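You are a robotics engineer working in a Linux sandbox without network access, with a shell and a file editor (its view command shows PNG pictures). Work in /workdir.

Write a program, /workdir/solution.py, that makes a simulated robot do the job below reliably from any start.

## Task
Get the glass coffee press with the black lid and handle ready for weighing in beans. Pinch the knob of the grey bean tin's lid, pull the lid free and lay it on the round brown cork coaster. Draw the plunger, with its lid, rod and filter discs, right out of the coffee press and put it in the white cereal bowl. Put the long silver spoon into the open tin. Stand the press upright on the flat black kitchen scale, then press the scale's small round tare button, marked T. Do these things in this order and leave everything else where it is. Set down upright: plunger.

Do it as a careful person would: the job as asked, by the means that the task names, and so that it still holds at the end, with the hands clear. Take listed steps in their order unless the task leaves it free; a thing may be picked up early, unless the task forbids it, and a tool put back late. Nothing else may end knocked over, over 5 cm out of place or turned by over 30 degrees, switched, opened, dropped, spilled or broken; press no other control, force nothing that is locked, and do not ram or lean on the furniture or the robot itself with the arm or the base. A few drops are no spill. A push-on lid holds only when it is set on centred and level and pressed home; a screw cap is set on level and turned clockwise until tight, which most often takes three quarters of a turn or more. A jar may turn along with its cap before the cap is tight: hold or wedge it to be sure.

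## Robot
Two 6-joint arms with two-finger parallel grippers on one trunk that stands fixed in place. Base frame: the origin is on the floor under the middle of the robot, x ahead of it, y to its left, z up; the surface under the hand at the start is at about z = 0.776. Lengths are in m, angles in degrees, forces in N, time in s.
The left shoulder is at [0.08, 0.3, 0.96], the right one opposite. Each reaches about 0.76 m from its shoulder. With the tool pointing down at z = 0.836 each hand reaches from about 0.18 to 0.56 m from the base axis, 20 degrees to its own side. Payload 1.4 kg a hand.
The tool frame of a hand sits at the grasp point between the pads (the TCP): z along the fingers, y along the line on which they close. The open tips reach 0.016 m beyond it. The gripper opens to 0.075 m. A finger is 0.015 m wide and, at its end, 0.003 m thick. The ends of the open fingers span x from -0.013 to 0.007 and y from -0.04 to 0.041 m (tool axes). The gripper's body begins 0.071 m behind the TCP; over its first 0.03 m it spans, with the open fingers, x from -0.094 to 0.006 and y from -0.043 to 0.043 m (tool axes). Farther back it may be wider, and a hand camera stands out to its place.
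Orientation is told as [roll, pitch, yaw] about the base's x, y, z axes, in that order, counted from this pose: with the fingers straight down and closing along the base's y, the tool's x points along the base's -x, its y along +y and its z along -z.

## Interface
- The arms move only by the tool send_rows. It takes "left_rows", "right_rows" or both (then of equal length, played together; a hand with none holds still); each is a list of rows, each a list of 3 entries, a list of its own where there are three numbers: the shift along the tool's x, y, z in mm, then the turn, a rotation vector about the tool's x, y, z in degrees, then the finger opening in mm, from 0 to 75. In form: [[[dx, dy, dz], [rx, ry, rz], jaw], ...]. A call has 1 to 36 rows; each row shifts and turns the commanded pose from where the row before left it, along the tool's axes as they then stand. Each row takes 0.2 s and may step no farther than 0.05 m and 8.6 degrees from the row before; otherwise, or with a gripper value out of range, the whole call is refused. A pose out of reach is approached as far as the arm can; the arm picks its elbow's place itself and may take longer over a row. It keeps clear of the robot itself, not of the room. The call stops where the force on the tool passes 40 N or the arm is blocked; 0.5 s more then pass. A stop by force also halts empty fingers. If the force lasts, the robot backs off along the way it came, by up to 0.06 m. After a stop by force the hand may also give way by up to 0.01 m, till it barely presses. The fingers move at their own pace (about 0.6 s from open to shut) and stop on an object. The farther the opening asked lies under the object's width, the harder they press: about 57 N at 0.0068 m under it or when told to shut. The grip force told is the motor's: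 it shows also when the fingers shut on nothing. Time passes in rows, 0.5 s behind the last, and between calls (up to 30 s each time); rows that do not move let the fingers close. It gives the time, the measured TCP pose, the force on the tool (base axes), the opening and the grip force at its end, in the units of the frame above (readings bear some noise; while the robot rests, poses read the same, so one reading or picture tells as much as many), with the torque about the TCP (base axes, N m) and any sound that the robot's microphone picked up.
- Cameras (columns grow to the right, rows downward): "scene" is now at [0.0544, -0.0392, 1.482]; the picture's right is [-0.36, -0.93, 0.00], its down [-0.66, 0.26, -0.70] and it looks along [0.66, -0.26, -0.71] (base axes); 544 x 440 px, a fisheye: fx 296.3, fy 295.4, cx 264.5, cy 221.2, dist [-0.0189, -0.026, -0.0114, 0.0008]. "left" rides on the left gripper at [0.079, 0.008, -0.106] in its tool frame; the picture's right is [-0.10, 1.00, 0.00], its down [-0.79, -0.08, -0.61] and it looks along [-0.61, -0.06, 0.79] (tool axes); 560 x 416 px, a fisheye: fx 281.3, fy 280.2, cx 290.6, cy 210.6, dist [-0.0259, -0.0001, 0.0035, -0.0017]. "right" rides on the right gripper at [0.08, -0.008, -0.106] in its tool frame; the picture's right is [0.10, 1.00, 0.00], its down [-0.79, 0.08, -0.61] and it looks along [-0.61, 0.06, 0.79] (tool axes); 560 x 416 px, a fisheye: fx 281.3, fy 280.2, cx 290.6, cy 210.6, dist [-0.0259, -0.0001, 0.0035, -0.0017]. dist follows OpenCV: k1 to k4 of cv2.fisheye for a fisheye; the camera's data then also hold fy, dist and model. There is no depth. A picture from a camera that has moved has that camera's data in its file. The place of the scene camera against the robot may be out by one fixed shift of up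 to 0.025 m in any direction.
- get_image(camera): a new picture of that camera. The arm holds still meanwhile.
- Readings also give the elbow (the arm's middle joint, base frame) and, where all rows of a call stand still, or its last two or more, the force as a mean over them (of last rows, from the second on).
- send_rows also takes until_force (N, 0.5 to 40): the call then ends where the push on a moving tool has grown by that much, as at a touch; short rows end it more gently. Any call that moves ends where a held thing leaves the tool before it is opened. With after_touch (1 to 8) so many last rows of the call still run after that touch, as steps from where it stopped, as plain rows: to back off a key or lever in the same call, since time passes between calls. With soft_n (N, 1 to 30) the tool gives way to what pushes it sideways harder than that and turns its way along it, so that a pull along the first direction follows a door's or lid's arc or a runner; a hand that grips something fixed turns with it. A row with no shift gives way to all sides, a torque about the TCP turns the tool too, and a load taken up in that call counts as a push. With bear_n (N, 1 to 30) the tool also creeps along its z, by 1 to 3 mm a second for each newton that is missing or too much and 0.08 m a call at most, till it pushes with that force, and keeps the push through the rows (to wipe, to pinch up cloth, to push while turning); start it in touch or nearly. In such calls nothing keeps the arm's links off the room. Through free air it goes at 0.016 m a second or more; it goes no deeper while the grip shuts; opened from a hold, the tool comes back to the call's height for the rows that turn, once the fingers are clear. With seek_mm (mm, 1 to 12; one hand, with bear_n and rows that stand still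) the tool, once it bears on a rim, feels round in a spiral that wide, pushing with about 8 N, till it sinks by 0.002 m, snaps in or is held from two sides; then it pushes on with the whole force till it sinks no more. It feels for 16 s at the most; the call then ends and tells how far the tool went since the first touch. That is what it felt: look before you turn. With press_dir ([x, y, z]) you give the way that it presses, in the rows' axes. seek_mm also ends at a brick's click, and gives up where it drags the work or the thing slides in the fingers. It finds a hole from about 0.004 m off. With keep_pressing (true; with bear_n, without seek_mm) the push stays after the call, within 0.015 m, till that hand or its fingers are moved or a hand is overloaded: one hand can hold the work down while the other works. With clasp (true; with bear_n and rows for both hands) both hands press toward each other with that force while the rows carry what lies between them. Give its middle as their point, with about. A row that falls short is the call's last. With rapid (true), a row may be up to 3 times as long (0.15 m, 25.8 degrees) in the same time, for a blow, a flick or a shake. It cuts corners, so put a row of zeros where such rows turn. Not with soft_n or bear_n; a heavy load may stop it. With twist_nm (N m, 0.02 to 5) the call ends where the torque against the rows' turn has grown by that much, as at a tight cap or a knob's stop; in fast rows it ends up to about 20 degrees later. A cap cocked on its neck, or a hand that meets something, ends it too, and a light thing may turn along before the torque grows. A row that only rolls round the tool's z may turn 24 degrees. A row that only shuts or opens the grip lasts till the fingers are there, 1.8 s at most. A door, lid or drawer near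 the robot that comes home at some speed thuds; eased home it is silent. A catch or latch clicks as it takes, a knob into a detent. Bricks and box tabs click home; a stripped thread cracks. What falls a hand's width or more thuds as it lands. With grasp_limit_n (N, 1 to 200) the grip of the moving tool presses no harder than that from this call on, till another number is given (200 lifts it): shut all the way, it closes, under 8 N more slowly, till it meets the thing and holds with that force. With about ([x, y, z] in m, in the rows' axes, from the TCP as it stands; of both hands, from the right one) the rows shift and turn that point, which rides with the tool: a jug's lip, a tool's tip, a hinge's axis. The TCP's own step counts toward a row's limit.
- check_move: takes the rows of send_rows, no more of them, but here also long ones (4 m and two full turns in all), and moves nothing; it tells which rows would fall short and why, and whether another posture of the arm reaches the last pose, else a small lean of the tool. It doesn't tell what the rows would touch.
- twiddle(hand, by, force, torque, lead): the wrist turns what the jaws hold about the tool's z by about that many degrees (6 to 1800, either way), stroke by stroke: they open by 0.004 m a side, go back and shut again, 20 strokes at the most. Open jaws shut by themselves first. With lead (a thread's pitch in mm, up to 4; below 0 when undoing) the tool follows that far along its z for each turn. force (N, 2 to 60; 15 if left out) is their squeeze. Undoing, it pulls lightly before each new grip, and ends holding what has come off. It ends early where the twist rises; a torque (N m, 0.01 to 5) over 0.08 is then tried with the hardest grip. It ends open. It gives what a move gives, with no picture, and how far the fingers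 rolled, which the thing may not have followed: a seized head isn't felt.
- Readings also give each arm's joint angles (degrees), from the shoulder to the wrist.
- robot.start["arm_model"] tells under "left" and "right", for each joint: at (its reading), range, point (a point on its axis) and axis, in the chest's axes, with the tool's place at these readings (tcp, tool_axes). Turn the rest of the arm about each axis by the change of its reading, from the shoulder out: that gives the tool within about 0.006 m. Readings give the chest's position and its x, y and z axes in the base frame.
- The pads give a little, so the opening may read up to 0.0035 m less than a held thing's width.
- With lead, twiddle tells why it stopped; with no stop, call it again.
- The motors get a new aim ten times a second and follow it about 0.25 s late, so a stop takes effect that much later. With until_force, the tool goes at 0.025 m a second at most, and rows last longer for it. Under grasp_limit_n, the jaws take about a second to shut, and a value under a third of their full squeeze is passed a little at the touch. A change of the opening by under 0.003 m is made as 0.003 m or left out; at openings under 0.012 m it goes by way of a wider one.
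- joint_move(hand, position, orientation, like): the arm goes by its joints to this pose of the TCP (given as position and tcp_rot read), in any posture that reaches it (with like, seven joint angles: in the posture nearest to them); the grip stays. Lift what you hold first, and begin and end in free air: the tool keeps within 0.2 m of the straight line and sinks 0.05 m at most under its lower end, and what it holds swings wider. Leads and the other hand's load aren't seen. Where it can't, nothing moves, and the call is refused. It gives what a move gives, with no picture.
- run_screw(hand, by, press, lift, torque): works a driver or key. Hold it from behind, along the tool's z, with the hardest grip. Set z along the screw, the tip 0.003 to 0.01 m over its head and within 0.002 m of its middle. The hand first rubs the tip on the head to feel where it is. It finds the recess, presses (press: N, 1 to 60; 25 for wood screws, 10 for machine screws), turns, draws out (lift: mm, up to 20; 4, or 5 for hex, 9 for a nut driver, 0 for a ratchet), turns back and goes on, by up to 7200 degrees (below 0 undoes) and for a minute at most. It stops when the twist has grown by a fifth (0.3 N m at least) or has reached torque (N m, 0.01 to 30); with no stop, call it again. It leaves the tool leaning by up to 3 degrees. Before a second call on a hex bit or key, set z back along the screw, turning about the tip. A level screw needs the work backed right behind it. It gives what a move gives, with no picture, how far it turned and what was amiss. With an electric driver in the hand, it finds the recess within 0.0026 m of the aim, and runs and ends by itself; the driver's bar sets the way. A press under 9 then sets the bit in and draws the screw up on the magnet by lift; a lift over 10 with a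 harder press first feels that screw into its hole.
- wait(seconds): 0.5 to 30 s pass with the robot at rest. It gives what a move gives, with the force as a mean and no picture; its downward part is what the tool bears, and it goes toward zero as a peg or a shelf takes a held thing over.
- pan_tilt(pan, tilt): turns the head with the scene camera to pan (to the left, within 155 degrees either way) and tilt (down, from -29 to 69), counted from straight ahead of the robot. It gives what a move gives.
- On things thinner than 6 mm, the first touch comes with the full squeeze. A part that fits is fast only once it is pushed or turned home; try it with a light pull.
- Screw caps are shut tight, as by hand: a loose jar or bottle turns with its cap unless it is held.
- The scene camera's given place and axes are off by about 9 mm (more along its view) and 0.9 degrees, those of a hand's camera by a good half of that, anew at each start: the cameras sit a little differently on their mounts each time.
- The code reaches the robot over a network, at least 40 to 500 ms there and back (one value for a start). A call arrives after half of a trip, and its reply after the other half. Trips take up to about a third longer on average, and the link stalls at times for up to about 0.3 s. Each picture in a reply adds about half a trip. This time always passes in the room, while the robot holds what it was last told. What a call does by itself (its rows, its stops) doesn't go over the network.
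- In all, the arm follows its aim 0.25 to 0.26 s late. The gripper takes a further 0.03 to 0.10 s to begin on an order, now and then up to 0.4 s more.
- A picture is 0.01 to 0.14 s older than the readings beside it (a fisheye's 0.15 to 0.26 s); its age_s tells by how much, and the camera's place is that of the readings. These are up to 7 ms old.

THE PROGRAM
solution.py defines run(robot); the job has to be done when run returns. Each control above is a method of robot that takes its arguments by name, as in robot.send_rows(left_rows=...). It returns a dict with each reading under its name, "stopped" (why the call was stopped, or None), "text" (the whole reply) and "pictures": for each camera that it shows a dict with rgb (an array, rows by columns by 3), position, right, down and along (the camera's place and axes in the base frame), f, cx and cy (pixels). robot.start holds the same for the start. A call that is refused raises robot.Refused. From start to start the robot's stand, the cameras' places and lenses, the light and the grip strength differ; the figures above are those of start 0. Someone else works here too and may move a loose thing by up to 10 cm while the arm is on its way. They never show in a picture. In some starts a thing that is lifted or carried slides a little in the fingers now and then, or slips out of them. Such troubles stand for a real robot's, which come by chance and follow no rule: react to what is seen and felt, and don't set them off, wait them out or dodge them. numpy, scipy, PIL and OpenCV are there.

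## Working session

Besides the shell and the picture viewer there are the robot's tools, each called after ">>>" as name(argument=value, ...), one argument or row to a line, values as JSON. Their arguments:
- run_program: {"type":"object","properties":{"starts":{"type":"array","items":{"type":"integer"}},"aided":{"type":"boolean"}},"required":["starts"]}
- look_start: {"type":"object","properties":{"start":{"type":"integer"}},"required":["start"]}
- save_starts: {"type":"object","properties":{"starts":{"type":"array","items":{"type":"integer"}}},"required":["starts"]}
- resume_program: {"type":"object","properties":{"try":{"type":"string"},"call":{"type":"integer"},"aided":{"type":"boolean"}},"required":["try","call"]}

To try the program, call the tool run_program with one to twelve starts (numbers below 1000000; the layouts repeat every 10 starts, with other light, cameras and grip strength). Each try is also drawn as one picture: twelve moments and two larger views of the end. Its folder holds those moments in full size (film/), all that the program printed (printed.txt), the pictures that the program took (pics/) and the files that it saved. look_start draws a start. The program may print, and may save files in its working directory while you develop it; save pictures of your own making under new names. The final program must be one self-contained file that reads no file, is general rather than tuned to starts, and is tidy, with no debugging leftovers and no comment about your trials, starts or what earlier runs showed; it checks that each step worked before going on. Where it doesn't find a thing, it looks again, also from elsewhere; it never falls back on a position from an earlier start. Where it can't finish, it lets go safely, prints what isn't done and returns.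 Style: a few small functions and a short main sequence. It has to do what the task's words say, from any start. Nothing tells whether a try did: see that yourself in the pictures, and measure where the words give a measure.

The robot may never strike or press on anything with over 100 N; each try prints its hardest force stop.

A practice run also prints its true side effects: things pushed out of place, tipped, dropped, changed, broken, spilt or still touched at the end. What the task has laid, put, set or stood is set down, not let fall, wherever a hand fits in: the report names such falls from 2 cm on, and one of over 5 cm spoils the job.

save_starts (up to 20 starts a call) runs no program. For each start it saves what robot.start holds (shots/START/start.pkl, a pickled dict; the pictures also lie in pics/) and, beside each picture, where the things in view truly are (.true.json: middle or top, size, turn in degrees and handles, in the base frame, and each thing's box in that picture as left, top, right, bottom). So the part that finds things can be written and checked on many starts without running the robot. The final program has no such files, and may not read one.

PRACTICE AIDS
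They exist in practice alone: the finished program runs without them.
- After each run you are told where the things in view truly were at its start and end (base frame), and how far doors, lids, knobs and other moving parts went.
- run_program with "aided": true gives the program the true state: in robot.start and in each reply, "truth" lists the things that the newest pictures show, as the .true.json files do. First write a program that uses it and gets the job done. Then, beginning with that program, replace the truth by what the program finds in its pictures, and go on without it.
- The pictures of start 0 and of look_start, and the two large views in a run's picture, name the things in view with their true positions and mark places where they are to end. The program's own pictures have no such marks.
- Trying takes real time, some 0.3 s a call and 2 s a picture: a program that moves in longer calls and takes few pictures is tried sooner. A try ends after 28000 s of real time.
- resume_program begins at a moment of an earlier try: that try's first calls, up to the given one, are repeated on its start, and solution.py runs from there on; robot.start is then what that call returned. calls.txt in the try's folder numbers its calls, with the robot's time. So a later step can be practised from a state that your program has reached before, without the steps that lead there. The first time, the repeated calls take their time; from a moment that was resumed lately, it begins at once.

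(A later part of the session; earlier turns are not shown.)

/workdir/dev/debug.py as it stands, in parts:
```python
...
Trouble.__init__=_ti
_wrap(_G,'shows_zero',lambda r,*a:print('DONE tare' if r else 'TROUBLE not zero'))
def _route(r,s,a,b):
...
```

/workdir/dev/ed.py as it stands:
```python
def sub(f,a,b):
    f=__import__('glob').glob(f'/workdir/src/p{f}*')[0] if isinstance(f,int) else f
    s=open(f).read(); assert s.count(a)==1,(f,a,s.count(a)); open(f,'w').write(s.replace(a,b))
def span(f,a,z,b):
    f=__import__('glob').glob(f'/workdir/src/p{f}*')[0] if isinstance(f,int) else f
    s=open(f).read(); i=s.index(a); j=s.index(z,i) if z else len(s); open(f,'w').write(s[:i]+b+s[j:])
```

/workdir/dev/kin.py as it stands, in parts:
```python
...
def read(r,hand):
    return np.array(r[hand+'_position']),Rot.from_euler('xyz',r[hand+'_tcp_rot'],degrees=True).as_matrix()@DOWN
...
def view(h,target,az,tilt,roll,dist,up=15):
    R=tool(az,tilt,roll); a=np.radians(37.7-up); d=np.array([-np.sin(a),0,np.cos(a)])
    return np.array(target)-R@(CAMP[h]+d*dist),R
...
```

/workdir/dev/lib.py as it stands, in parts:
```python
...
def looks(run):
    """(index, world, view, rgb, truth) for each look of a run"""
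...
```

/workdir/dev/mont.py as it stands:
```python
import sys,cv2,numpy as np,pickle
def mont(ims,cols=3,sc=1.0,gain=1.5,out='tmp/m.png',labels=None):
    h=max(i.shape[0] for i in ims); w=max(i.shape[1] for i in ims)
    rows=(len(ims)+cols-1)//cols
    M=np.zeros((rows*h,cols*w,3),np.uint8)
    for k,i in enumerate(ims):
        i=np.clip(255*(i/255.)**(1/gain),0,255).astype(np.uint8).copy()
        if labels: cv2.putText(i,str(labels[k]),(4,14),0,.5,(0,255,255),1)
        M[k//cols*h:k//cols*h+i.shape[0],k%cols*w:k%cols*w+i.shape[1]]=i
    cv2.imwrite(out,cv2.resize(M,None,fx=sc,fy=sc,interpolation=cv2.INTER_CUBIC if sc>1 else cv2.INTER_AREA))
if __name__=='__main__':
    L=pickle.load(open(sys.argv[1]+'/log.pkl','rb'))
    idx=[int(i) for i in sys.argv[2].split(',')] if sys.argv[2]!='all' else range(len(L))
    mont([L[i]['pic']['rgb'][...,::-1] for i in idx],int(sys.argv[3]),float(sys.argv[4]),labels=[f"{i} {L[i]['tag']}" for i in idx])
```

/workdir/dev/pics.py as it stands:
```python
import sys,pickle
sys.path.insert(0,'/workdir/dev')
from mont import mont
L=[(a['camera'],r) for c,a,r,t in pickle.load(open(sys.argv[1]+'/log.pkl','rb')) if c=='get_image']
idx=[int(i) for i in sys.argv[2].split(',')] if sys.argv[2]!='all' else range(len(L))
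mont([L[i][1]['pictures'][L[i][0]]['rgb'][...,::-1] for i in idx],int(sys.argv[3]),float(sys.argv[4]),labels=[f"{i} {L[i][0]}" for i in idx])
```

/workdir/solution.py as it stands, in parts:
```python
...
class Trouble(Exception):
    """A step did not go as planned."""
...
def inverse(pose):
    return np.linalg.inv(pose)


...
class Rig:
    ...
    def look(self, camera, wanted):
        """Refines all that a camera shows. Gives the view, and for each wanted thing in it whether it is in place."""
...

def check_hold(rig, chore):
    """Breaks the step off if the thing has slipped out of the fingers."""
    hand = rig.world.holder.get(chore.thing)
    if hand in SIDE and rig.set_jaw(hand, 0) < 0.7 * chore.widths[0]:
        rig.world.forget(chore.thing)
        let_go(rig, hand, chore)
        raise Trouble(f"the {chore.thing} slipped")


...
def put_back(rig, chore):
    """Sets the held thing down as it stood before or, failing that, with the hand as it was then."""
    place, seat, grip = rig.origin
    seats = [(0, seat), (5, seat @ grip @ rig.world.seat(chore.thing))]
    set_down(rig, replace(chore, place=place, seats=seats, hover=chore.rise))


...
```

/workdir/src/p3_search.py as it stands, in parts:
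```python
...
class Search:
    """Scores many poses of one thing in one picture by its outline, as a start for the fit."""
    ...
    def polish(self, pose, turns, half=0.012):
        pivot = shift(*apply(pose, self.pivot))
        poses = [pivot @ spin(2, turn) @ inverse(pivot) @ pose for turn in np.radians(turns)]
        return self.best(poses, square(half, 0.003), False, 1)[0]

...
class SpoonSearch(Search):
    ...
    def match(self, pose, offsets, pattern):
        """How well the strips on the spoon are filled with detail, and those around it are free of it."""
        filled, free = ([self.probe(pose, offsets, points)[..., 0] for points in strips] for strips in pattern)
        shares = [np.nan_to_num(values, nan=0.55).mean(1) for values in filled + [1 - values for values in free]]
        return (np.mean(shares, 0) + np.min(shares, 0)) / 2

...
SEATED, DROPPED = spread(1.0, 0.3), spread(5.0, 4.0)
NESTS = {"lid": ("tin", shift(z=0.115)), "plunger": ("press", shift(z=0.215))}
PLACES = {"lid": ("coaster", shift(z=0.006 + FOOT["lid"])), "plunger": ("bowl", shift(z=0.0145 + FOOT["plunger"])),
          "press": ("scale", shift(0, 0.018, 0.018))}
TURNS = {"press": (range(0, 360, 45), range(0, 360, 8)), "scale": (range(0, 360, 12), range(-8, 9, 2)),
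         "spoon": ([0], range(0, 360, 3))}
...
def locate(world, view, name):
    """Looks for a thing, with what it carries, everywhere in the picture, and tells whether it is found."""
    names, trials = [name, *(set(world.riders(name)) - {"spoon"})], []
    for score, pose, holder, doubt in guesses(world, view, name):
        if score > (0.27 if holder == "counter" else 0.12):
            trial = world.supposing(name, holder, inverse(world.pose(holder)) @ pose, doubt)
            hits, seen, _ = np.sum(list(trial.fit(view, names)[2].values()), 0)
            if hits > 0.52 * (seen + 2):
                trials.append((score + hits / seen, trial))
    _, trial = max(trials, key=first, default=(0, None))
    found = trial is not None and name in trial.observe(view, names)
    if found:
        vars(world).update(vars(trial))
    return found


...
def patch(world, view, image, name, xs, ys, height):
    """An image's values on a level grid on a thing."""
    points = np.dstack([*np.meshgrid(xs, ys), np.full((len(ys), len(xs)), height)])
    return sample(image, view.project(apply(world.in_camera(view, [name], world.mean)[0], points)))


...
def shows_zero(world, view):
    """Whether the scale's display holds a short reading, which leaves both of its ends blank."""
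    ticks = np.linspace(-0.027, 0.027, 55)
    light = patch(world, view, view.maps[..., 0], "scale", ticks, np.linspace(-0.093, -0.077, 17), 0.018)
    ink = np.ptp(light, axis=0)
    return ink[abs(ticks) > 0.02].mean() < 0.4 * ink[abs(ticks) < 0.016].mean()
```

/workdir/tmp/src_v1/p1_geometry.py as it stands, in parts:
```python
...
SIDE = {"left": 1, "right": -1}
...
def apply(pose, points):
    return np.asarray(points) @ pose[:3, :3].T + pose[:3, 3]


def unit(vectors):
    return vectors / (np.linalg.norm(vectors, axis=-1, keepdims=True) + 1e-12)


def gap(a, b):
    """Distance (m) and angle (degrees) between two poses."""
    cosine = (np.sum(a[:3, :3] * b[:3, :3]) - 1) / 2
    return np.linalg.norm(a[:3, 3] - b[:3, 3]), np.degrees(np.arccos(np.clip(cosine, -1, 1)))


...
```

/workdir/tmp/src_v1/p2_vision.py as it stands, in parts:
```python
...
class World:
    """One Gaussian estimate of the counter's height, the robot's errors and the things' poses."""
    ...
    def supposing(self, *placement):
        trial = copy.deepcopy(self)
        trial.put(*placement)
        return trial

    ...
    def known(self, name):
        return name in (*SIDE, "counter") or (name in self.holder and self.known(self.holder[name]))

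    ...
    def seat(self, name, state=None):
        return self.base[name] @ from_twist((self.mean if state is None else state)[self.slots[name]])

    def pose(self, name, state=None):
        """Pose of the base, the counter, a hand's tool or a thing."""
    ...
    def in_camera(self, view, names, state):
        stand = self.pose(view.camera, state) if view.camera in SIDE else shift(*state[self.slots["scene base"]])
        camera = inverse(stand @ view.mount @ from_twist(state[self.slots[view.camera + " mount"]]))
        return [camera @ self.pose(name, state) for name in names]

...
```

```bash
cd /workdir && for f in $(grep -l "left the tool" runs/*/out.txt); do echo "== $f"; grep -B6 "!!.*left the tool" $f | grep -E "GRIP|\. |!!" | cut -c1-150 | tail -3; grep -h "slipped" $f; done
```

```text
== runs/016_start4/out.txt
    . set_jaw 84 l 148.1 0 lag [-0.1 -0.5 -0.5  0.4  0.1  0.1] Fz -0.1 w 0.0079 q [ 0 61 56 59 88 88]
    . bear 85 l 149.0 0.3 lag [-0.  -0.4 -0.5  0.6  0.2  0.2] Fz -0.3 w 0.0079 q [ 0 61 56 59 88 88]
    !! 86 {'stopped': 'stopped in row 8 (left hand): the held thing left the tool; the commanded pose is now the measured one'}
TROUBLE the spoon slipped
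== runs/018_start7/out.txt
    . set_jaw 47 r 76.2 0 lag [ 0.1 -0.4  0.4  0.   0.3  0.1] Fz 0.1 w 0.0296 q [ 26  13 105   9  97   4]
    . bear 48 r 77.2 1.3 lag [0.1 0.2 0.6 1.2 0.3 0.2] Fz -0.5 w 0.0296 q [ 26  13 105   9  97   4]
    !! 49 {'stopped': 'stopped in row 8 (right hand): the held thing left the tool; the commanded pose is now the measured one'}
TROUBLE the plunger slipped
== runs/022_start19/out.txt
    . move 132 l 261.6 err [-3  0 -3] 0.5 lag [ 0.1  0.8  1.  -0.6 -0.1 -0.3] Fz -2.1 w 0.0084 q [-3 49 71 57 89 88]
    . set_jaw 133 l 263.1 0 lag [ 0.1  0.8  1.  -0.6 -0.1 -0.3] Fz -1.3 w 0.0084 q [-3 49 71 57 89 88]
    !! 135 {'stopped': 'stopped in row 4 (left hand): the held thing left the tool; the commanded pose is now the measured one'}
TROUBLE the spoon slipped
TROUBLE the spoon slipped
== runs/026_start16/out.txt
    . set_jaw 47 r 83.8 0 lag [ 0.2 -0.4  0.3  0.1  0.2 -0.2] Fz -0.2 w 0.0298 q [ 30   0 119   6  90  -1]
    . bear 48 r 84.9 1.3 lag [ 0.1 -0.1  0.7  1.2  0.  -0.2] Fz -1.7 w 0.0298 q [ 30   0 119   6  90  -1]
    !! 49 {'stopped': 'stopped in row 10 (right hand): the held thing left the tool; the commanded pose is now the measured one'}
TROUBLE the plunger slipped
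== runs/028_start205/out.txt
    . set_jaw 100 l 206.7 0 lag [-0.1 -1.5 -0.1 -0.3 -0.4  0. ] Fz 3.0 w 0.0083 q [ 3 46 84 43 91 91]
    . bear 101 l 207.9 0.3 lag [-0.  -0.6  0.2  0.4  0.2 -0.1] Fz 0.6 w 0.0083 q [ 3 46 84 43 91 91]
    !! 102 {'stopped': 'stopped in row 8 (left hand): the held thing left the tool; the commanded pose is now the measured one'}
TROUBLE the spoon slipped
== runs/028_start209/out.txt
    . set_jaw 49 r 86.2 0 lag [-0.1  0.1 -0.2  0.1 -0.   0.1] Fz 0.8 w 0.0296 q [ 31  -4 123   5  99   7]
    . bear 50 r 87.2 1.3 lag [-0.1  0.5  0.2  1.3  0.   0.1] Fz -1.2 w 0.0296 q [ 31  -4 123   5  99   7]
    !! 51 {'stopped': 'stopped in row 10 (right hand): the held thing left the tool; the commanded pose is now the measured one'}
TROUBLE the plunger slipped
== runs/030_start215/out.txt
    . set_jaw 47 r 92.4 0 lag [-0.2 -0.5  0.4  0.3 -0.3 -0.3] Fz 0.0 w 0.0296 q [-10  18 105  -7  84  -3]
    . bear 48 r 93.7 1.3 lag [-0.2 -0.1  0.8  1.6 -0.1 -0.2] Fz -1.0 w 0.0296 q [-10  17 105  -7  84  -3]
    !! 49 {'stopped': 'stopped in row 11 (right hand): the held thing left the tool; the commanded pose is now the measured one'}
TROUBLE the plunger slipped
== runs/030_start220/out.txt
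    . set_jaw 48 r 81.4 0 lag [ 0.1 -0.1  0.4  0.5 -0.1 -0. ] Fz -0.1 w 0.0295 q [ 31  -1 118  10  94   2]
    . bear 49 r 82.4 1.3 lag [ 0.1  0.2  0.7  1.6 -0.1  0. ] Fz -0.4 w 0.0295 q [ 31  -1 118  10  94   2]
    !! 50 {'stopped': 'stopped in row 7 (right hand): the held thing left the tool; the commanded pose is now the measured one'}
TROUBLE the plunger slipped
== runs/035_start225/out.txt
    . set_jaw 96 l 181.0 24 lag [ 0.1 -1.4 -0.8  0.4 -0.4  0.3] Fz 5.5 w 0.0242 q [ 3 45 84 43 91 89]
    . set_jaw 97 l 182.6 16 lag [ 0.  -1.4 -0.7  0.6 -0.4  0.3] Fz 3.2 w 0.0162 q [ 3 45 84 43 91 89]
    !! 98 {'stopped': 'stopped in row 3 (left hand): the held thing left the tool; the commanded pose is now the measured one'}
== runs/037_start95/out.txt
    . set_jaw 79 r 134.3 0 lag [-0.2 -0.5  0.4  0.3 -0.4 -0.2] Fz -0.5 w 0.0296 q [-10  18 104  -6  84  -4]
    . bear 80 r 135.4 1.3 lag [-0.2 -0.   0.7  1.6 -0.2 -0.2] Fz -1.3 w 0.0296 q [-10  18 104  -6  84  -4]
    !! 81 {'stopped': 'stopped in row 8 (right hand): the held thing left the tool; the commanded pose is now the measured one'}
TROUBLE the plunger slipped
== runs/040_start230/out.txt
    . set_jaw 106 r 187.9 0 lag [-0.  -0.5  0.2  0.5  0.2 -0.1] Fz -0.2 w 0.0297 q [-13  12 111  -7  82  -5]
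    . bear 107 r 189.1 1.3 lag [-0.2 -0.1  0.6  1.9  0.  -0.1] Fz -1.1 w 0.0297 q [-13  12 111  -7  82  -5]
    !! 108 {'stopped': 'stopped in row 7 (right hand): the held thing left the tool; the commanded pose is now the measured one'}
TROUBLE the plunger slipped
TROUBLE the plunger slipped
== runs/041_start232/out.txt
    . set_jaw 17 l 38.8 0 lag [-0.1 -0.9 -0.1 -0.   0.3 -0.1] Fz 2.1 w 0.0203 q [23 32 84 43 87 -5]
    . bear 18 l 39.8 0.7 lag [-0.1 -0.6  0.   0.2  0.3 -0. ] Fz 1.1 w 0.0203 q [23 32 84 43 87 -4]
    !! 19 {'stopped': 'stopped in row 9 (left hand): the held thing left the tool; the commanded pose is now the measured one'}
TROUBLE the lid slipped
== runs/051_start1055/out.txt
    . move 108 l 237.7 err [-2  1 -7] 1.1 lag [-0.2  1.2  0.6  0.2 -0.  -0.2] Fz -2.8 w 0.0017 q [ 26  72  40  24  96 107]
    . set_jaw 109 l 239.3 0 lag [-0.2  1.1  0.8 -0.1 -0.1 -0.2] Fz -3.1 w 0.0017 q [ 26  71  41  23  96 106]
    !! 111 {'stopped': 'stopped in row 6 (left hand): the held thing left the tool; the commanded pose is now the measured one'}
TROUBLE the spoon slipped
== runs/051_start1091/out.txt
    . move 54 r 111.9 err [ 1  0 -1] 0.1 lag [-0.2  0.   0.8  0.7 -0.2 -0.1] Fz -5.0 w 0.029 q [-14  17  64  35  83  -2]
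    . set_jaw 55 r 113.6 0 lag [-0.2  0.   0.8  0.7 -0.2 -0.1] Fz -4.6 w 0.029 q [-14  17  64  35  83  -2]
    !! 57 {'stopped': 'stopped in row 13 (right hand): the held thing left the tool; the commanded pose is now the measured one', 'heard': 'thud, thud
TROUBLE the plunger slipped
== runs/051_start306/out.txt
    . set_jaw 52 r 96.8 0 lag [ 0.2 -0.4  0.3  0.4  0.2  0.1] Fz -0.5 w 0.0298 q [ -7  15 107  -6  99   2]
    . bear 53 r 98.0 1.3 lag [ 0.2  0.   0.9  1.4  0.1 -0. ] Fz -1.3 w 0.0298 q [ -7  15 107  -7  99   2]
    !! 54 {'stopped': 'stopped in row 8 (right hand): the held thing left the tool; the commanded pose is now the measured one'}
TROUBLE the plunger slipped
```

```bash
cd /workdir && OMP_NUM_THREADS=1 python3 dev/pics.py runs/051_start1055 48,49,50,54 2 1.3
```

```text
(no output)
```

View /workdir/tmp/m.png

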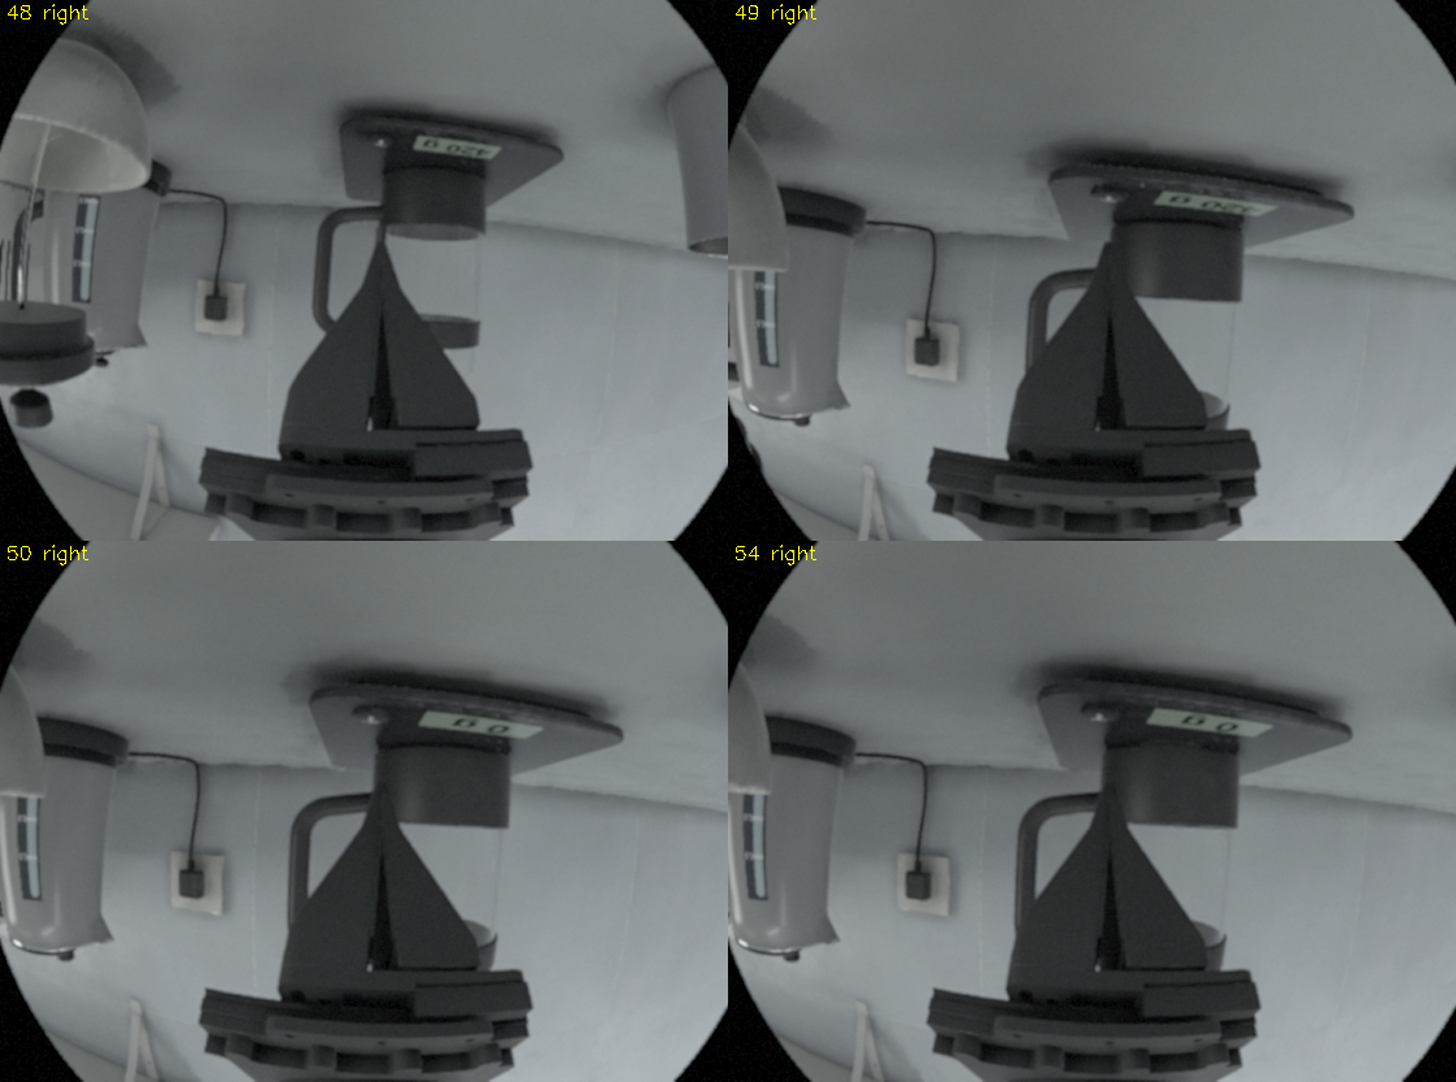

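```bash
cd /workdir && cat dev/lib.py dev/force_back.py; cat > dev/slides.py <<'E'
from lib import *
import glob
for d in sorted(glob.glob('/workdir/runs/*/log.pkl')):
    if int(d.split('/')[-2][:3])<20: continue
    try: L=pickle.load(open(d,'rb'))
    except Exception as e: continue
    last={}
    out=[]
    for i,(c,a,r,T) in enumerate(L):
        if 'world' not in a: continue
        w=World.__new__(World); w.__dict__.update(a['world'])
        for n in ('lid','plunger','press'):
            h=w.holder.get(n)
            if h in SIDE:
                g=np.linalg.inv(w.base[n]); g2=np.linalg.inv(w.seat(n))
                dist,ang=gap(g,g2)
                if dist>0.006 or ang>8:
                    out.append('%s@%d d%.0f a%.0f knob %s w%.1f'%(n,i,dist*1000,ang,np.round(w.seat(n)[:3,3]*1000),1000*r[h+'_width']if h+'_width' in r else 0))
    if out: print(d.split('/')[-2],' | '.join(out[:3]))
E
OMP_NUM_THREADS=1 python3 dev/slides.py
```

```text
import sys,pickle,glob,time,json
sys.path.insert(0,'/workdir/dev')
from mont import mont
LAST={}
def DEBUG(view,scores): LAST.update(scores)
for f in sorted(glob.glob('/workdir/src/p*.py')): exec(compile(open(f).read(),f,'exec'))
np.set_printoptions(suppress=True,linewidth=200)
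TRUE=dict(press='plunger',tin='bean tin',coaster='coaster',bowl='cereal bowl',scale='kitchen scale',spoon='spoon')
def truepose(T,m):
    z=[T[k]['foot_top_z'][0] for k in ('bean tin','coaster','cereal bowl','kitchen scale') if k in T][0]
    t=T[TRUE[m]]; return shift(*t['centre'][:2],z)@spin(2,np.radians(t['yaw']))
def overlay(w,v,rgb):
    im=rgb[...,::-1].copy(); names=w.things+([v.camera] if v.camera in SIDE else [])
    for n,P in zip(names,w.in_camera(v,names,w.mean)):
        for u,vv in v.project(apply(P,w.contour(v,n,P)[0])):
            if 0<=u<im.shape[1]-1 and 0<=vv<im.shape[0]-1: im[int(round(vv)),int(round(u))]=(0,255,0)
    return im
def fmt(sc): return ' '.join(f'{k}:{a/max(b,1):.2f}/{b}' for k,(a,b,*_) in sc.items())
def shot(s):
    st=pickle.load(open(f'shots/{s}/start.pkl','rb')); th={}
    for f in glob.glob(f'shots/{s}/pics/*.true.json'):
        for t in json.load(open(f))['things']: th[t['name']]=t
    return st,th
def looks(run):
    """(index, world, view, rgb, truth) for each look of a run"""
    L=pickle.load(open(run+'/log.pkl','rb')); n=-1; last=L[0][2]
    for c,a,r,t in L:
        if c!='get_image': last=r; continue
        n+=1
        if 'world' in a:
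            w=World.__new__(World); w.__dict__=a['world']; p=r['pictures'][a['camera']]
            yield n,w,View(a['camera'],p,last),p['rgb'],t
def spoon_true(w,T):
    t=T['spoon']; off=w.pose('tin')[:2,3]-np.array(T['bean tin']['centre'][:2]) if w.known('tin') else 0
    return shift(*(np.array(t['centre'][:2])+off),w.counter)@spin(2,np.radians(t['yaw']))
def rect(w,v,img,P,xs,ys,z):
    X,Y=np.meshgrid(xs,ys); pts=np.dstack([X,Y,z(X) if callable(z) else 0*X+z])
    return sample(img,v.project(apply(w.in_camera(v,['base'],w.mean)[0]@P,pts)))
_sd=set_down; _ONCE=set()
def set_down(rig,chore):
    if any(chore is c for c in (LID,PLUNGER,SPOON,PRESS)) and chore.thing not in _ONCE:
        _ONCE.add(chore.thing); print('TROUBLE forced'); return False
    r=_sd(rig,chore); print('DONE set%s%s'%(chore.place,'' if r else 'failed')); return r
022_start54 plunger@65 d2 a8 knob [-3. -0. -2.] w0.0
026_start16 plunger@80 d14 a10 knob [ 7. -0.  6.] w0.0 | plunger@82 d14 a9 knob [ 7. -0.  7.] w0.0 | plunger@84 d14 a7 knob [ 7. -0.  7.] w0.0
028_start209 press@153 d7 a4 knob [88. 98. 18.] w0.0 | press@155 d7 a5 knob [88. 97. 17.] w0.0 | press@156 d7 a5 knob [88. 97. 17.] w0.0
028_start210 plunger@68 d3 a8 knob [-6. -0. -2.] w0.0
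031_start11 plunger@66 d2 a8 knob [-3. -0. -2.] w0.0
031_start34 plunger@69 d3 a9 knob [-6.  0. -2.] w0.0
033_start54 plunger@67 d3 a8 knob [-3. -0. -2.] w0.0
033_start66 plunger@69 d4 a8 knob [-3. -0. -4.] w0.0
035_start95 plunger@51 d8 a0 knob [ 3.  0. -1.] w0.0 | plunger@53 d8 a1 knob [ 3. -0. -1.] w0.0 | plunger@54 d8 a1 knob [ 3. -0. -1.] w0.0
040_start11 lid@57 d11 a3 knob [ 6. -0.  4.] w0.0 | lid@59 d11 a3 knob [6. 0. 4.] w0.0 | lid@60 d11 a3 knob [6. 0. 4.] w0.0
040_start95 lid@59 d12 a12 knob [-5. -0. 12.] w0.0 | lid@61 d12 a12 knob [-4.  0. 12.] w0.0 | lid@62 d12 a12 knob [-4.  0. 12.] w0.0
041_start231 plunger@68 d3 a8 knob [-2. -0. -3.] w0.0
043_start306 plunger@68 d3 a8 knob [-1. -0. -4.] w0.0
049_start307 plunger@67 d4 a8 knob [-5.  0. -5.] w0.0
051_start1055 plunger@66 d3 a10 knob [-2. -1. -2.] w0.0 | plunger@69 d3 a11 knob [-2. -0. -3.] w0.0 | plunger@72 d3 a11 knob [-2. -0. -3.] w0.0
051_start1091 plunger@56 d17 a1 knob [14. -0.  3.] w0.0
051_start306 plunger@92 d2 a8 knob [ 0. -0. -3.] w0.0
```

```bash
cd /workdir && cat > dev/lochits.py <<'E'
import glob,re,collections
R=collections.defaultdict(list)
for f in sorted(glob.glob('/workdir/runs/*/out.txt')):
    if int(f.split('/')[-2][:3])<20: continue
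    for l in open(f):
        m=re.match(r'  locate (\w+) True (\w+) (.*)',l)
        if m:
            s=[(float(a),int(b)) for a,b in re.findall(r':([\d.]+)/(\d+)',m[3])]
            R[m[1],m[2]].append((round(sum(a*b for a,b in s)),sum(b for a,b in s),f.split('/')[-2]))
for k,v in R.items(): print(k,len(v),sorted(v)[:6])
E
python3 dev/lochits.py; ls dev | tr '\n' ' '; grep -l shows_zero dev/*.py
```

```text
('press', 'counter') 117 [(101, 119, '028_start211'), (102, 129, '022_start18'), (105, 148, '040_start230'), (106, 128, '030_start213'), (118, 140, '041_start233'), (128, 154, '040_start226')]
('scale', 'counter') 108 [(66, 83, '020_start12'), (67, 84, '026_start12'), (70, 87, '049_start307'), (72, 92, '030_start212'), (73, 91, '028_start203'), (73, 91, '051_start1007')]
('tin', 'counter') 109 [(62, 81, '026_start66'), (89, 184, '022_start16'), (100, 168, '028_start205'), (100, 169, '040_start226'), (101, 167, '020_start15'), (101, 168, '035_start226')]
('coaster', 'counter') 108 [(33, 34, '026_start12'), (37, 38, '020_start12'), (89, 95, '027_start30'), (89, 95, '028_start203'), (89, 95, '030_start213'), (89, 95, '041_start233')]
('bowl', 'counter') 108 [(52, 66, '051_start1091'), (52, 67, '031_start9'), (52, 67, '033_start9'), (52, 67, '043_start306'), (52, 67, '051_start306'), (52, 69, '022_start9')]
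('lid', 'coaster') 1 [(99, 134, '022_start16')]
('press', 'scale') 1 [(78, 87, '022_start20')]
('plunger', 'press') 9 [(23, 23, '026_start16'), (23, 27, '026_start16'), (24, 24, '028_start209'), (28, 28, '030_start220'), (40, 41, '051_start306'), (41, 41, '030_start215')]
('plunger', 'bowl') 2 [(18, 21, '051_start1091'), (74, 96, '037_start227')]
('lid', 'tin') 2 [(80, 133, '041_start232'), (106, 134, '037_start95')]
S.json aid_spoon.py cam.py debug.py e1.py e10.py e2.py e3.py e4.py e5.py e6.py e7.py e8.py e9.py ed.py force_back.py force_far.py ideal.py kin.py last.sh lay.py lay2.py lib.py lochits.py mkspoon.py mkx.py mont.py mp.py pics.py rig0.py slides.py smoke.py sum.sh t0.py t1.py t10.py t11.py t12.py t13.py t14.py t15.py t16.py t17.py t18.py t2.py t20.py t21.py t22.py t23.py t24.py t25.py t26.py t27.py t28.py t29.py t3.py t30.py t31.py t32.py t33.py t34.py t35.py t36.py t4.py t40.py t41.py t42.py t43.py t44.py t45.py t46.py t47.py t48.py t49.py t5.py t6.py t7.py t8.py t9.py tr.py tr2.py tr3.py u1.py u10.py u2.py u3.py u4.py u5.py u6.py u7.py u8.py u9.py vis.py x1.py x2.py dev/debug.py
dev/e10.py
```

```bash
cd /workdir && cat > dev/v1.py <<'E'
from lib import *
for run in ['051_start1091']:
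    for n,w,v,rgb,T in looks('/workdir/runs/'+run):
        if v.camera=='scene' and 12<=n<=25:
            print(n,[(h,round(np.degrees(np.arccos(unit(w.in_camera(v,[h],w.mean)[0][:3,3])[2]))),) for h in ('bowl','press')], round(np.degrees(np.arccos(unit(apply(w.in_camera(v,['bowl'],w.mean)[0],[0,0,.2]))[2]))))
mx={}
for run in sorted(glob.glob('/workdir/runs/0[45]*/log.pkl')):
    for n,w,v,rgb,T in looks(run[:-8]):
        if v.camera=='scene' and n in (7,8):
            for h,z in (('bowl',.2),('press',.2),('tin',.1),('coaster',.04),('scale',0)):
                if w.known(h):
                    mx.setdefault(h,[]).append((round(np.degrees(np.arccos(unit(apply(w.in_camera(v,[h],w.mean)[0],[0,0,z]))[2]))),run.split('/')[-2]))
for h in mx: print(h,sorted(mx[h])[-4:])
E
OMP_NUM_THREADS=1 python3 dev/v1.py
```

```text
12 [('bowl', 19), ('press', 9)] 26
13 [('bowl', 19), ('press', 9)] 26
14 [('bowl', 19), ('press', 9)] 26
15 [('bowl', 38), ('press', 29)] 44
16 [('bowl', 38), ('press', 29)] 44
17 [('bowl', 38), ('press', 29)] 44
18 [('bowl', 13), ('press', 16)] 22
19 [('bowl', 13), ('press', 16)] 22
20 [('bowl', 13), ('press', 16)] 22
21 [('bowl', 63), ('press', 55)] 70
22 [('bowl', 63), ('press', 55)] 70
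23 [('bowl', 63), ('press', 55)] 70
24 [('bowl', 39), ('press', 43)] 45
25 [('bowl', 39), ('press', 43)] 45
bowl [(25, '051_start103'), (25, '051_start103'), (25, '051_start1091'), (25, '051_start1091')]
press [(17, '041_start231'), (17, '041_start231'), (17, '051_start1091'), (17, '051_start1091')]
tin [(11, '041_start236'), (11, '049_start307'), (11, '049_start307'), (12, '041_start232')]
coaster [(23, '040_start229'), (23, '041_start232'), (23, '041_start236'), (23, '041_start236')]
scale [(13, '050_start1034'), (13, '050_start1034'), (13, '051_start1091'), (13, '051_start1091')]
```

```bash
cd /workdir && cat > dev/v2.py <<'E'
# collect display patches: last hand look before the click (420 g) and the first after (0 g)
from lib import *
out=[]
xs,ys=np.linspace(-0.04,0.04,81),np.linspace(-0.105,-0.065,41)
for run in sorted(glob.glob('/workdir/runs/0[345]*/log.pkl')):
    txt=open(run[:-7]+'out.txt').read().split('\n')
    k=[i for i,l in enumerate(txt) if l.startswith('DONE tare') or 'not zero' in l]
    if not k: continue
    idx=[int(l.split()[1]) for l in txt[:k[0]] if l.startswith('  look')]
    after=[[int(l.split()[1]) for l in txt[:kk] if l.startswith('  look')][-1] for kk in k]
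    for n,w,v,rgb,T in looks(run[:-8]):
        if n==idx[-2] or n in after:
            out.append((run.split('/')[-2],n,n in after,patch(w,v,v.maps[...,0],'scale',xs,ys,0.018)))
pickle.dump(out,open('/workdir/tmp/disp.pkl','wb')); print(len(out))
E
OMP_NUM_THREADS=1 python3 dev/v2.py
```

```text
125
```

```bash
cd /workdir && cat > dev/v3.py <<'E'
from lib import *
R={}
def sc(w,v,name,perch):
    holder,seat=perch[name]
    trial=w.supposing(name,holder,seat,DROPPED)
    return round(float(Search(trial,v,name).polish(trial.pose(name),TURNS.get(name,([0],[0]))[1],0.03)[0]),2)
for run in sorted(glob.glob('/workdir/runs/0[45]*/log.pkl')):
    tag=run.split('/')[-2]
    S=[x for x in looks(run[:-8]) if x[2].camera=='scene']
    if tag=='051_start1091':
        print([(n,sc(w,v,'plunger',PLACES)) for n,w,v,_,_ in S if 12<=n<=26]); continue
    n,w,v,_,_=S[-1]
    for name in PLACES:
        if w.holder.get(name)==PLACES[name][0]: R.setdefault(name,[]).append((sc(w,v,name,PLACES),tag))
for k in R: print(k,len(R[k]),sorted(R[k])[:6], np.median([s for s,_ in R[k]]))
E
OMP_NUM_THREADS=1 python3 dev/v3.py
```

```text
[(12, 0.17), (13, 0.17), (14, 0.18), (15, 0.17), (16, 0.16), (17, 0.18), (18, 0.16), (19, 0.13), (20, 0.16), (21, 0.0), (22, 0.0), (23, 0.0), (24, 0.2), (25, 0.13), (26, 0.17)]
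lid 27 [(0.64, '040_start226'), (0.64, '041_start232'), (0.64, '049_start1083'), (0.65, '043_start306'), (0.65, '051_start1076'), (0.66, '040_start227')] 0.68
plunger 26 [(0.35, '049_start27'), (0.38, '049_start307'), (0.38, '051_start1007'), (0.54, '040_start11'), (0.54, '040_start230'), (0.54, '041_start232')] 0.585
press 26 [(0.29, '049_start1083'), (0.31, '049_start103'), (0.32, '051_start103'), (0.38, '041_start235'), (0.4, '041_start232'), (0.4, '041_start233')] 0.445
```

```bash
cd /workdir && cat > dev/v4.py <<'E'
from lib import *
D=pickle.load(open('/workdir/tmp/disp.pkl','rb'))
def old(p):
    t=np.linspace(-0.027,0.027,55); l=p[12:29,13:68]; ink=np.ptp(l,axis=0)
    return ink[abs(t)>0.02].mean()/ink[abs(t)<0.016].mean()
def new(light):
    ticks=np.linspace(-0.04,0.04,81)
    ink=cv2.morphologyEx(light,cv2.MORPH_BLACKHAT,np.ones((9,9)))[10:31].max(0)
    return ink[(abs(ticks)>0.02)&(abs(ticks)<0.0275)].mean()/ink[abs(ticks)<0.016].mean()
def new2(light):
    ink=cv2.morphologyEx(light[10:31,10:71],cv2.MORPH_BLACKHAT,np.ones((9,9)),borderType=cv2.BORDER_REPLICATE).max(0)
    return (ink>0.4*ink.max()).sum()
def new3(light):
    l=light[10:31,13:68]
    ink=(np.percentile(l,80,axis=1)[:,None]-l).max(0);t=np.linspace(-0.027,0.027,55)
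    return ink[abs(t)>0.02].mean()/ink[abs(t)<0.016].mean()
for f in (old,new,new2,new3):
  for dx,dy in ((0,0),(2,0),(-2,0),(0,3),(0,-3)):
    z=sorted(f(np.roll(p,(dy,dx),(0,1))) for _,_,a,p in D if a); nz=sorted(f(np.roll(p,(dy,dx),(0,1))) for _,_,a,p in D if not a)
    print(f.__name__,dx,dy,'zero',np.round([np.median(z),*z[-3:]],2),'420',np.round([*nz[:3],np.median(nz)],2))
ims=[cv2.cvtColor(cv2.normalize(p,None,0,255,cv2.NORM_MINMAX).astype(np.uint8),cv2.COLOR_GRAY2BGR)[::-1] for *_,p in D[-40:]]
mont(ims,8,2)
E
OMP_NUM_THREADS=1 python3 dev/v4.py
```

```text
old 0 0 zero [0.11 0.52 0.54 0.65] 420 [0.51 0.58 0.61 0.91]
old 2 0 zero [0.12 0.45 0.47 0.53] 420 [0.47 0.52 0.53 0.86]
old -2 0 zero [0.13 0.65 0.68 0.78] 420 [0.53 0.55 0.56 0.81]
old 0 3 zero [0.2  0.48 0.59 0.65] 420 [0.61 0.62 0.63 0.81]
old 0 -3 zero [0.38 1.07 1.1  1.13] 420 [0.65 0.69 0.73 1.05]
new 0 0 zero [0.06 0.1  0.11 0.12] 420 [0.49 0.51 0.55 0.89]
new 2 0 zero [0.06 0.11 0.11 0.11] 420 [0.35 0.4  0.42 0.95]
new -2 0 zero [0.06 0.11 0.11 0.12] 420 [0.47 0.52 0.53 0.7 ]
new 0 3 zero [0.08 0.14 0.15 0.16] 420 [0.48 0.51 0.55 0.89]
new 0 -3 zero [0.1  0.2  0.21 0.35] 420 [0.5  0.54 0.55 0.89]
new2 0 0 zero [17. 38. 41. 47.] 420 [14. 15. 16. 24.]
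new2 2 0 zero [18. 37. 40. 46.] 420 [10. 16. 16. 25.]
new2 -2 0 zero [15. 23. 23. 23.] 420 [11. 12. 12. 21.]
new2 0 3 zero [39. 61. 61. 61.] 420 [16. 17. 17. 41.]
new2 0 -3 zero [51. 61. 61. 61.] 420 [18. 21. 23. 43.]
new3 0 0 zero [0.15 0.21 0.22 0.25] 420 [0.24 0.28 0.29 0.84]
new3 2 0 zero [0.16 0.23 0.25 0.37] 420 [0.25 0.27 0.3  0.91]
new3 -2 0 zero [0.15 0.23 0.24 0.29] 420 [0.32 0.39 0.44 0.71]
new3 0 3 zero [0.2  0.37 0.39 0.44] 420 [0.35 0.37 0.44 0.84]
new3 0 -3 zero [0.18 0.42 0.43 0.64] 420 [0.15 0.26 0.3  0.82]
```

View /workdir/tmp/m.png

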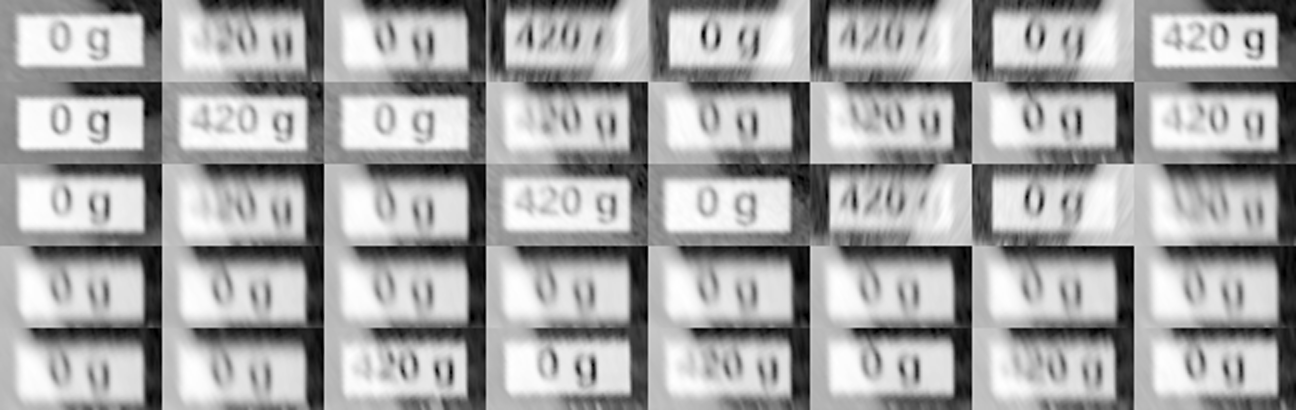

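```bash
cd /workdir && cat dev/ed.py && cat > dev/v5.py <<'E'
from lib import *
R={}
def sc(w,v,name,perch):
    holder,seat=perch[name]
    trial=w.supposing(name,holder,seat,DROPPED)
    return round(float(Search(trial,v,name).polish(trial.pose(name),TURNS.get(name,([0],[0]))[1],0.03)[0]),2)
for run in sorted(glob.glob('/workdir/runs/0[345]*/log.pkl')):
    tag=run.split('/')[-2]
    for n,w,v,_,_ in looks(run[:-8]):
        if v.camera=='scene':
            for name in NESTS:
                if w.known(name) and w.holder.get(name)==NESTS[name][0]: R.setdefault(name,[]).append((sc(w,v,name,NESTS),tag))
            break
for k in R: print(k,len(R[k]),sorted(R[k])[:6], np.median([s for s,_ in R[k]]))
E
OMP_NUM_THREADS=1 python3 dev/v5.py; grep -l "forced" runs/*/out.txt | while read f; do echo $f; grep -E "DONE|TROUBLE" $f | tr '\n' ' ' | cut -c1-400; echo; done
```

```text
def sub(f,a,b):
    f=__import__('glob').glob(f'/workdir/src/p{f}*')[0] if isinstance(f,int) else f
    s=open(f).read(); assert s.count(a)==1,(f,a,s.count(a)); open(f,'w').write(s.replace(a,b))
def span(f,a,z,b):
    f=__import__('glob').glob(f'/workdir/src/p{f}*')[0] if isinstance(f,int) else f
    s=open(f).read(); i=s.index(a); j=s.index(z,i) if z else len(s); open(f,'w').write(s[:i]+b+s[j:])
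runs/037_start226/out.txt
TROUBLE forced DONE settin DONE setcoaster DONE lid TROUBLE forced DONE setpress DONE setbowl DONE plunger TROUBLE forced DONE setcounter DONE settin DONE spoon TROUBLE forced DONE setcounter TROUBLE there is no free way for the right arm TROUBLE there is no free way for the right arm TROUBLE there is no free way for the right arm TROUBLE there is no free way for the right arm TROUBLE there is no 

runs/037_start227/out.txt
TROUBLE forced DONE settin DONE setcoaster DONE lid TROUBLE forced DONE setpress DONE setbowl DONE plunger TROUBLE the spoon isn't where it was TROUBLE forced DONE setcounter DONE settin DONE spoon TROUBLE forced DONE setcounter DONE setscale DONE press DONE tare 

runs/037_start95/out.txt
TROUBLE forced DONE settin DONE setcoaster DONE lid TROUBLE stopped in row 8 (right hand): the held thing left the tool; the commanded pose is now the measured one TROUBLE the plunger slipped TROUBLE forced DONE setpress DONE setbowl DONE plunger TROUBLE forced DONE setcounter TROUBLE stopped in row 1 (left hand): the force on the tool passed its limit at 40 N (the readings are from after the stop

runs/040_start11/out.txt
TROUBLE forced DONE settin DONE setcoaster DONE lid TROUBLE forced DONE setpress DONE setbowl DONE plunger TROUBLE forced DONE setcounter TROUBLE the spoon isn't where it was TROUBLE the spoon isn't where it was DONE settin DONE spoon TROUBLE forced DONE setcounter DONE setscale DONE press DONE tare 

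runs/040_start226/out.txt
TROUBLE forced DONE settin DONE setcoaster DONE lid TROUBLE forced DONE setpress DONE setbowl DONE plunger TROUBLE forced DONE setcounter DONE settin DONE spoon TROUBLE the press isn't where it was TROUBLE forced DONE setcounter DONE setscale DONE press DONE tare 

runs/040_start227/out.txt
TROUBLE forced DONE settin DONE setcoaster DONE lid TROUBLE forced DONE setpress DONE setbowl DONE plunger TROUBLE forced DONE setcounter DONE settin DONE spoon TROUBLE forced DONE setcounter DONE setscale DONE press DONE tare 

runs/040_start229/out.txt
TROUBLE forced DONE settin DONE setcoaster DONE lid TROUBLE forced DONE setpress DONE setbowl DONE plunger TROUBLE forced DONE setcounter DONE settin DONE spoon TROUBLE forced DONE setcounter DONE setscale DONE press DONE tare 

runs/040_start230/out.txt
TROUBLE forced DONE settin DONE setcoaster DONE lid TROUBLE stopped in row 8 (right hand): the held thing left the tool; the commanded pose is now the measured one TROUBLE the plunger slipped TROUBLE stopped in row 7 (right hand): the held thing left the tool; the commanded pose is now the measured one TROUBLE the plunger slipped TROUBLE forced DONE setpressfailed DONE setbowl DONE plunger TROUBLE

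runs/040_start95/out.txt
TROUBLE forced DONE settin DONE setcoaster DONE lid TROUBLE forced DONE setpress DONE setbowl DONE plunger TROUBLE forced DONE setcounter TROUBLE stopped in row 1 (left hand): the force on the tool passed its limit at 40 N (the readings are from after the stop); the commanded pose is now the measured one TROUBLE the fingers missed the spoon TROUBLE stopped in row 1 (left hand): the force on the to
```

```bash
cd /workdir/dev && cat > e11.py <<'E'
from ed import *
sub(3,'''(0.27 if holder == "counter" else 0.12)''','''(0.12 if holder in ("tin", "press") else 0.25)''')
span(3,'''    ticks = np.linspace(-0.027, 0.027, 55)''',None,'''    ticks = np.linspace(-0.04, 0.04, 81)
    light = patch(world, view, view.maps[..., 0], "scale", ticks, np.linspace(-0.105, -0.065, 41), 0.018)
    ink = cv2.morphologyEx(light, cv2.MORPH_BLACKHAT, np.ones((9, 9)))[10:-10].max(0)
    return ink[abs(abs(ticks) - 0.024) < 0.0035].mean() < 0.28 * ink[abs(ticks) < 0.016].mean()
''')
sub(6,'''    check_hold(rig, chore)
    rig.look(hand, [])
''','''    check_hold(rig, chore)
    rig.look(hand, [])
    if gap(inverse(world.base[name]), inverse(world.seat(name)))[0] > 0.012:
        put_back(rig, chore)
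        raise Trouble(f"the {name} slid too far in the fingers to be carried")
''')
E
python3 e11.py; cd ..; tail -8 src/p3_search.py; cat src/p*.py dev/debug.py > solution.py; python3 -c "import ast;ast.parse(open('solution.py').read())"
```

```text
def shows_zero(world, view):
    """Whether the scale's display holds a short reading, which leaves both of its ends blank."""
    ticks = np.linspace(-0.04, 0.04, 81)
    light = patch(world, view, view.maps[..., 0], "scale", ticks, np.linspace(-0.105, -0.065, 41), 0.018)
    ink = cv2.morphologyEx(light, cv2.MORPH_BLACKHAT, np.ones((9, 9)))[10:-10].max(0)
    return ink[abs(abs(ticks) - 0.024) < 0.0035].mean() < 0.28 * ink[abs(ticks) < 0.016].mean()
```

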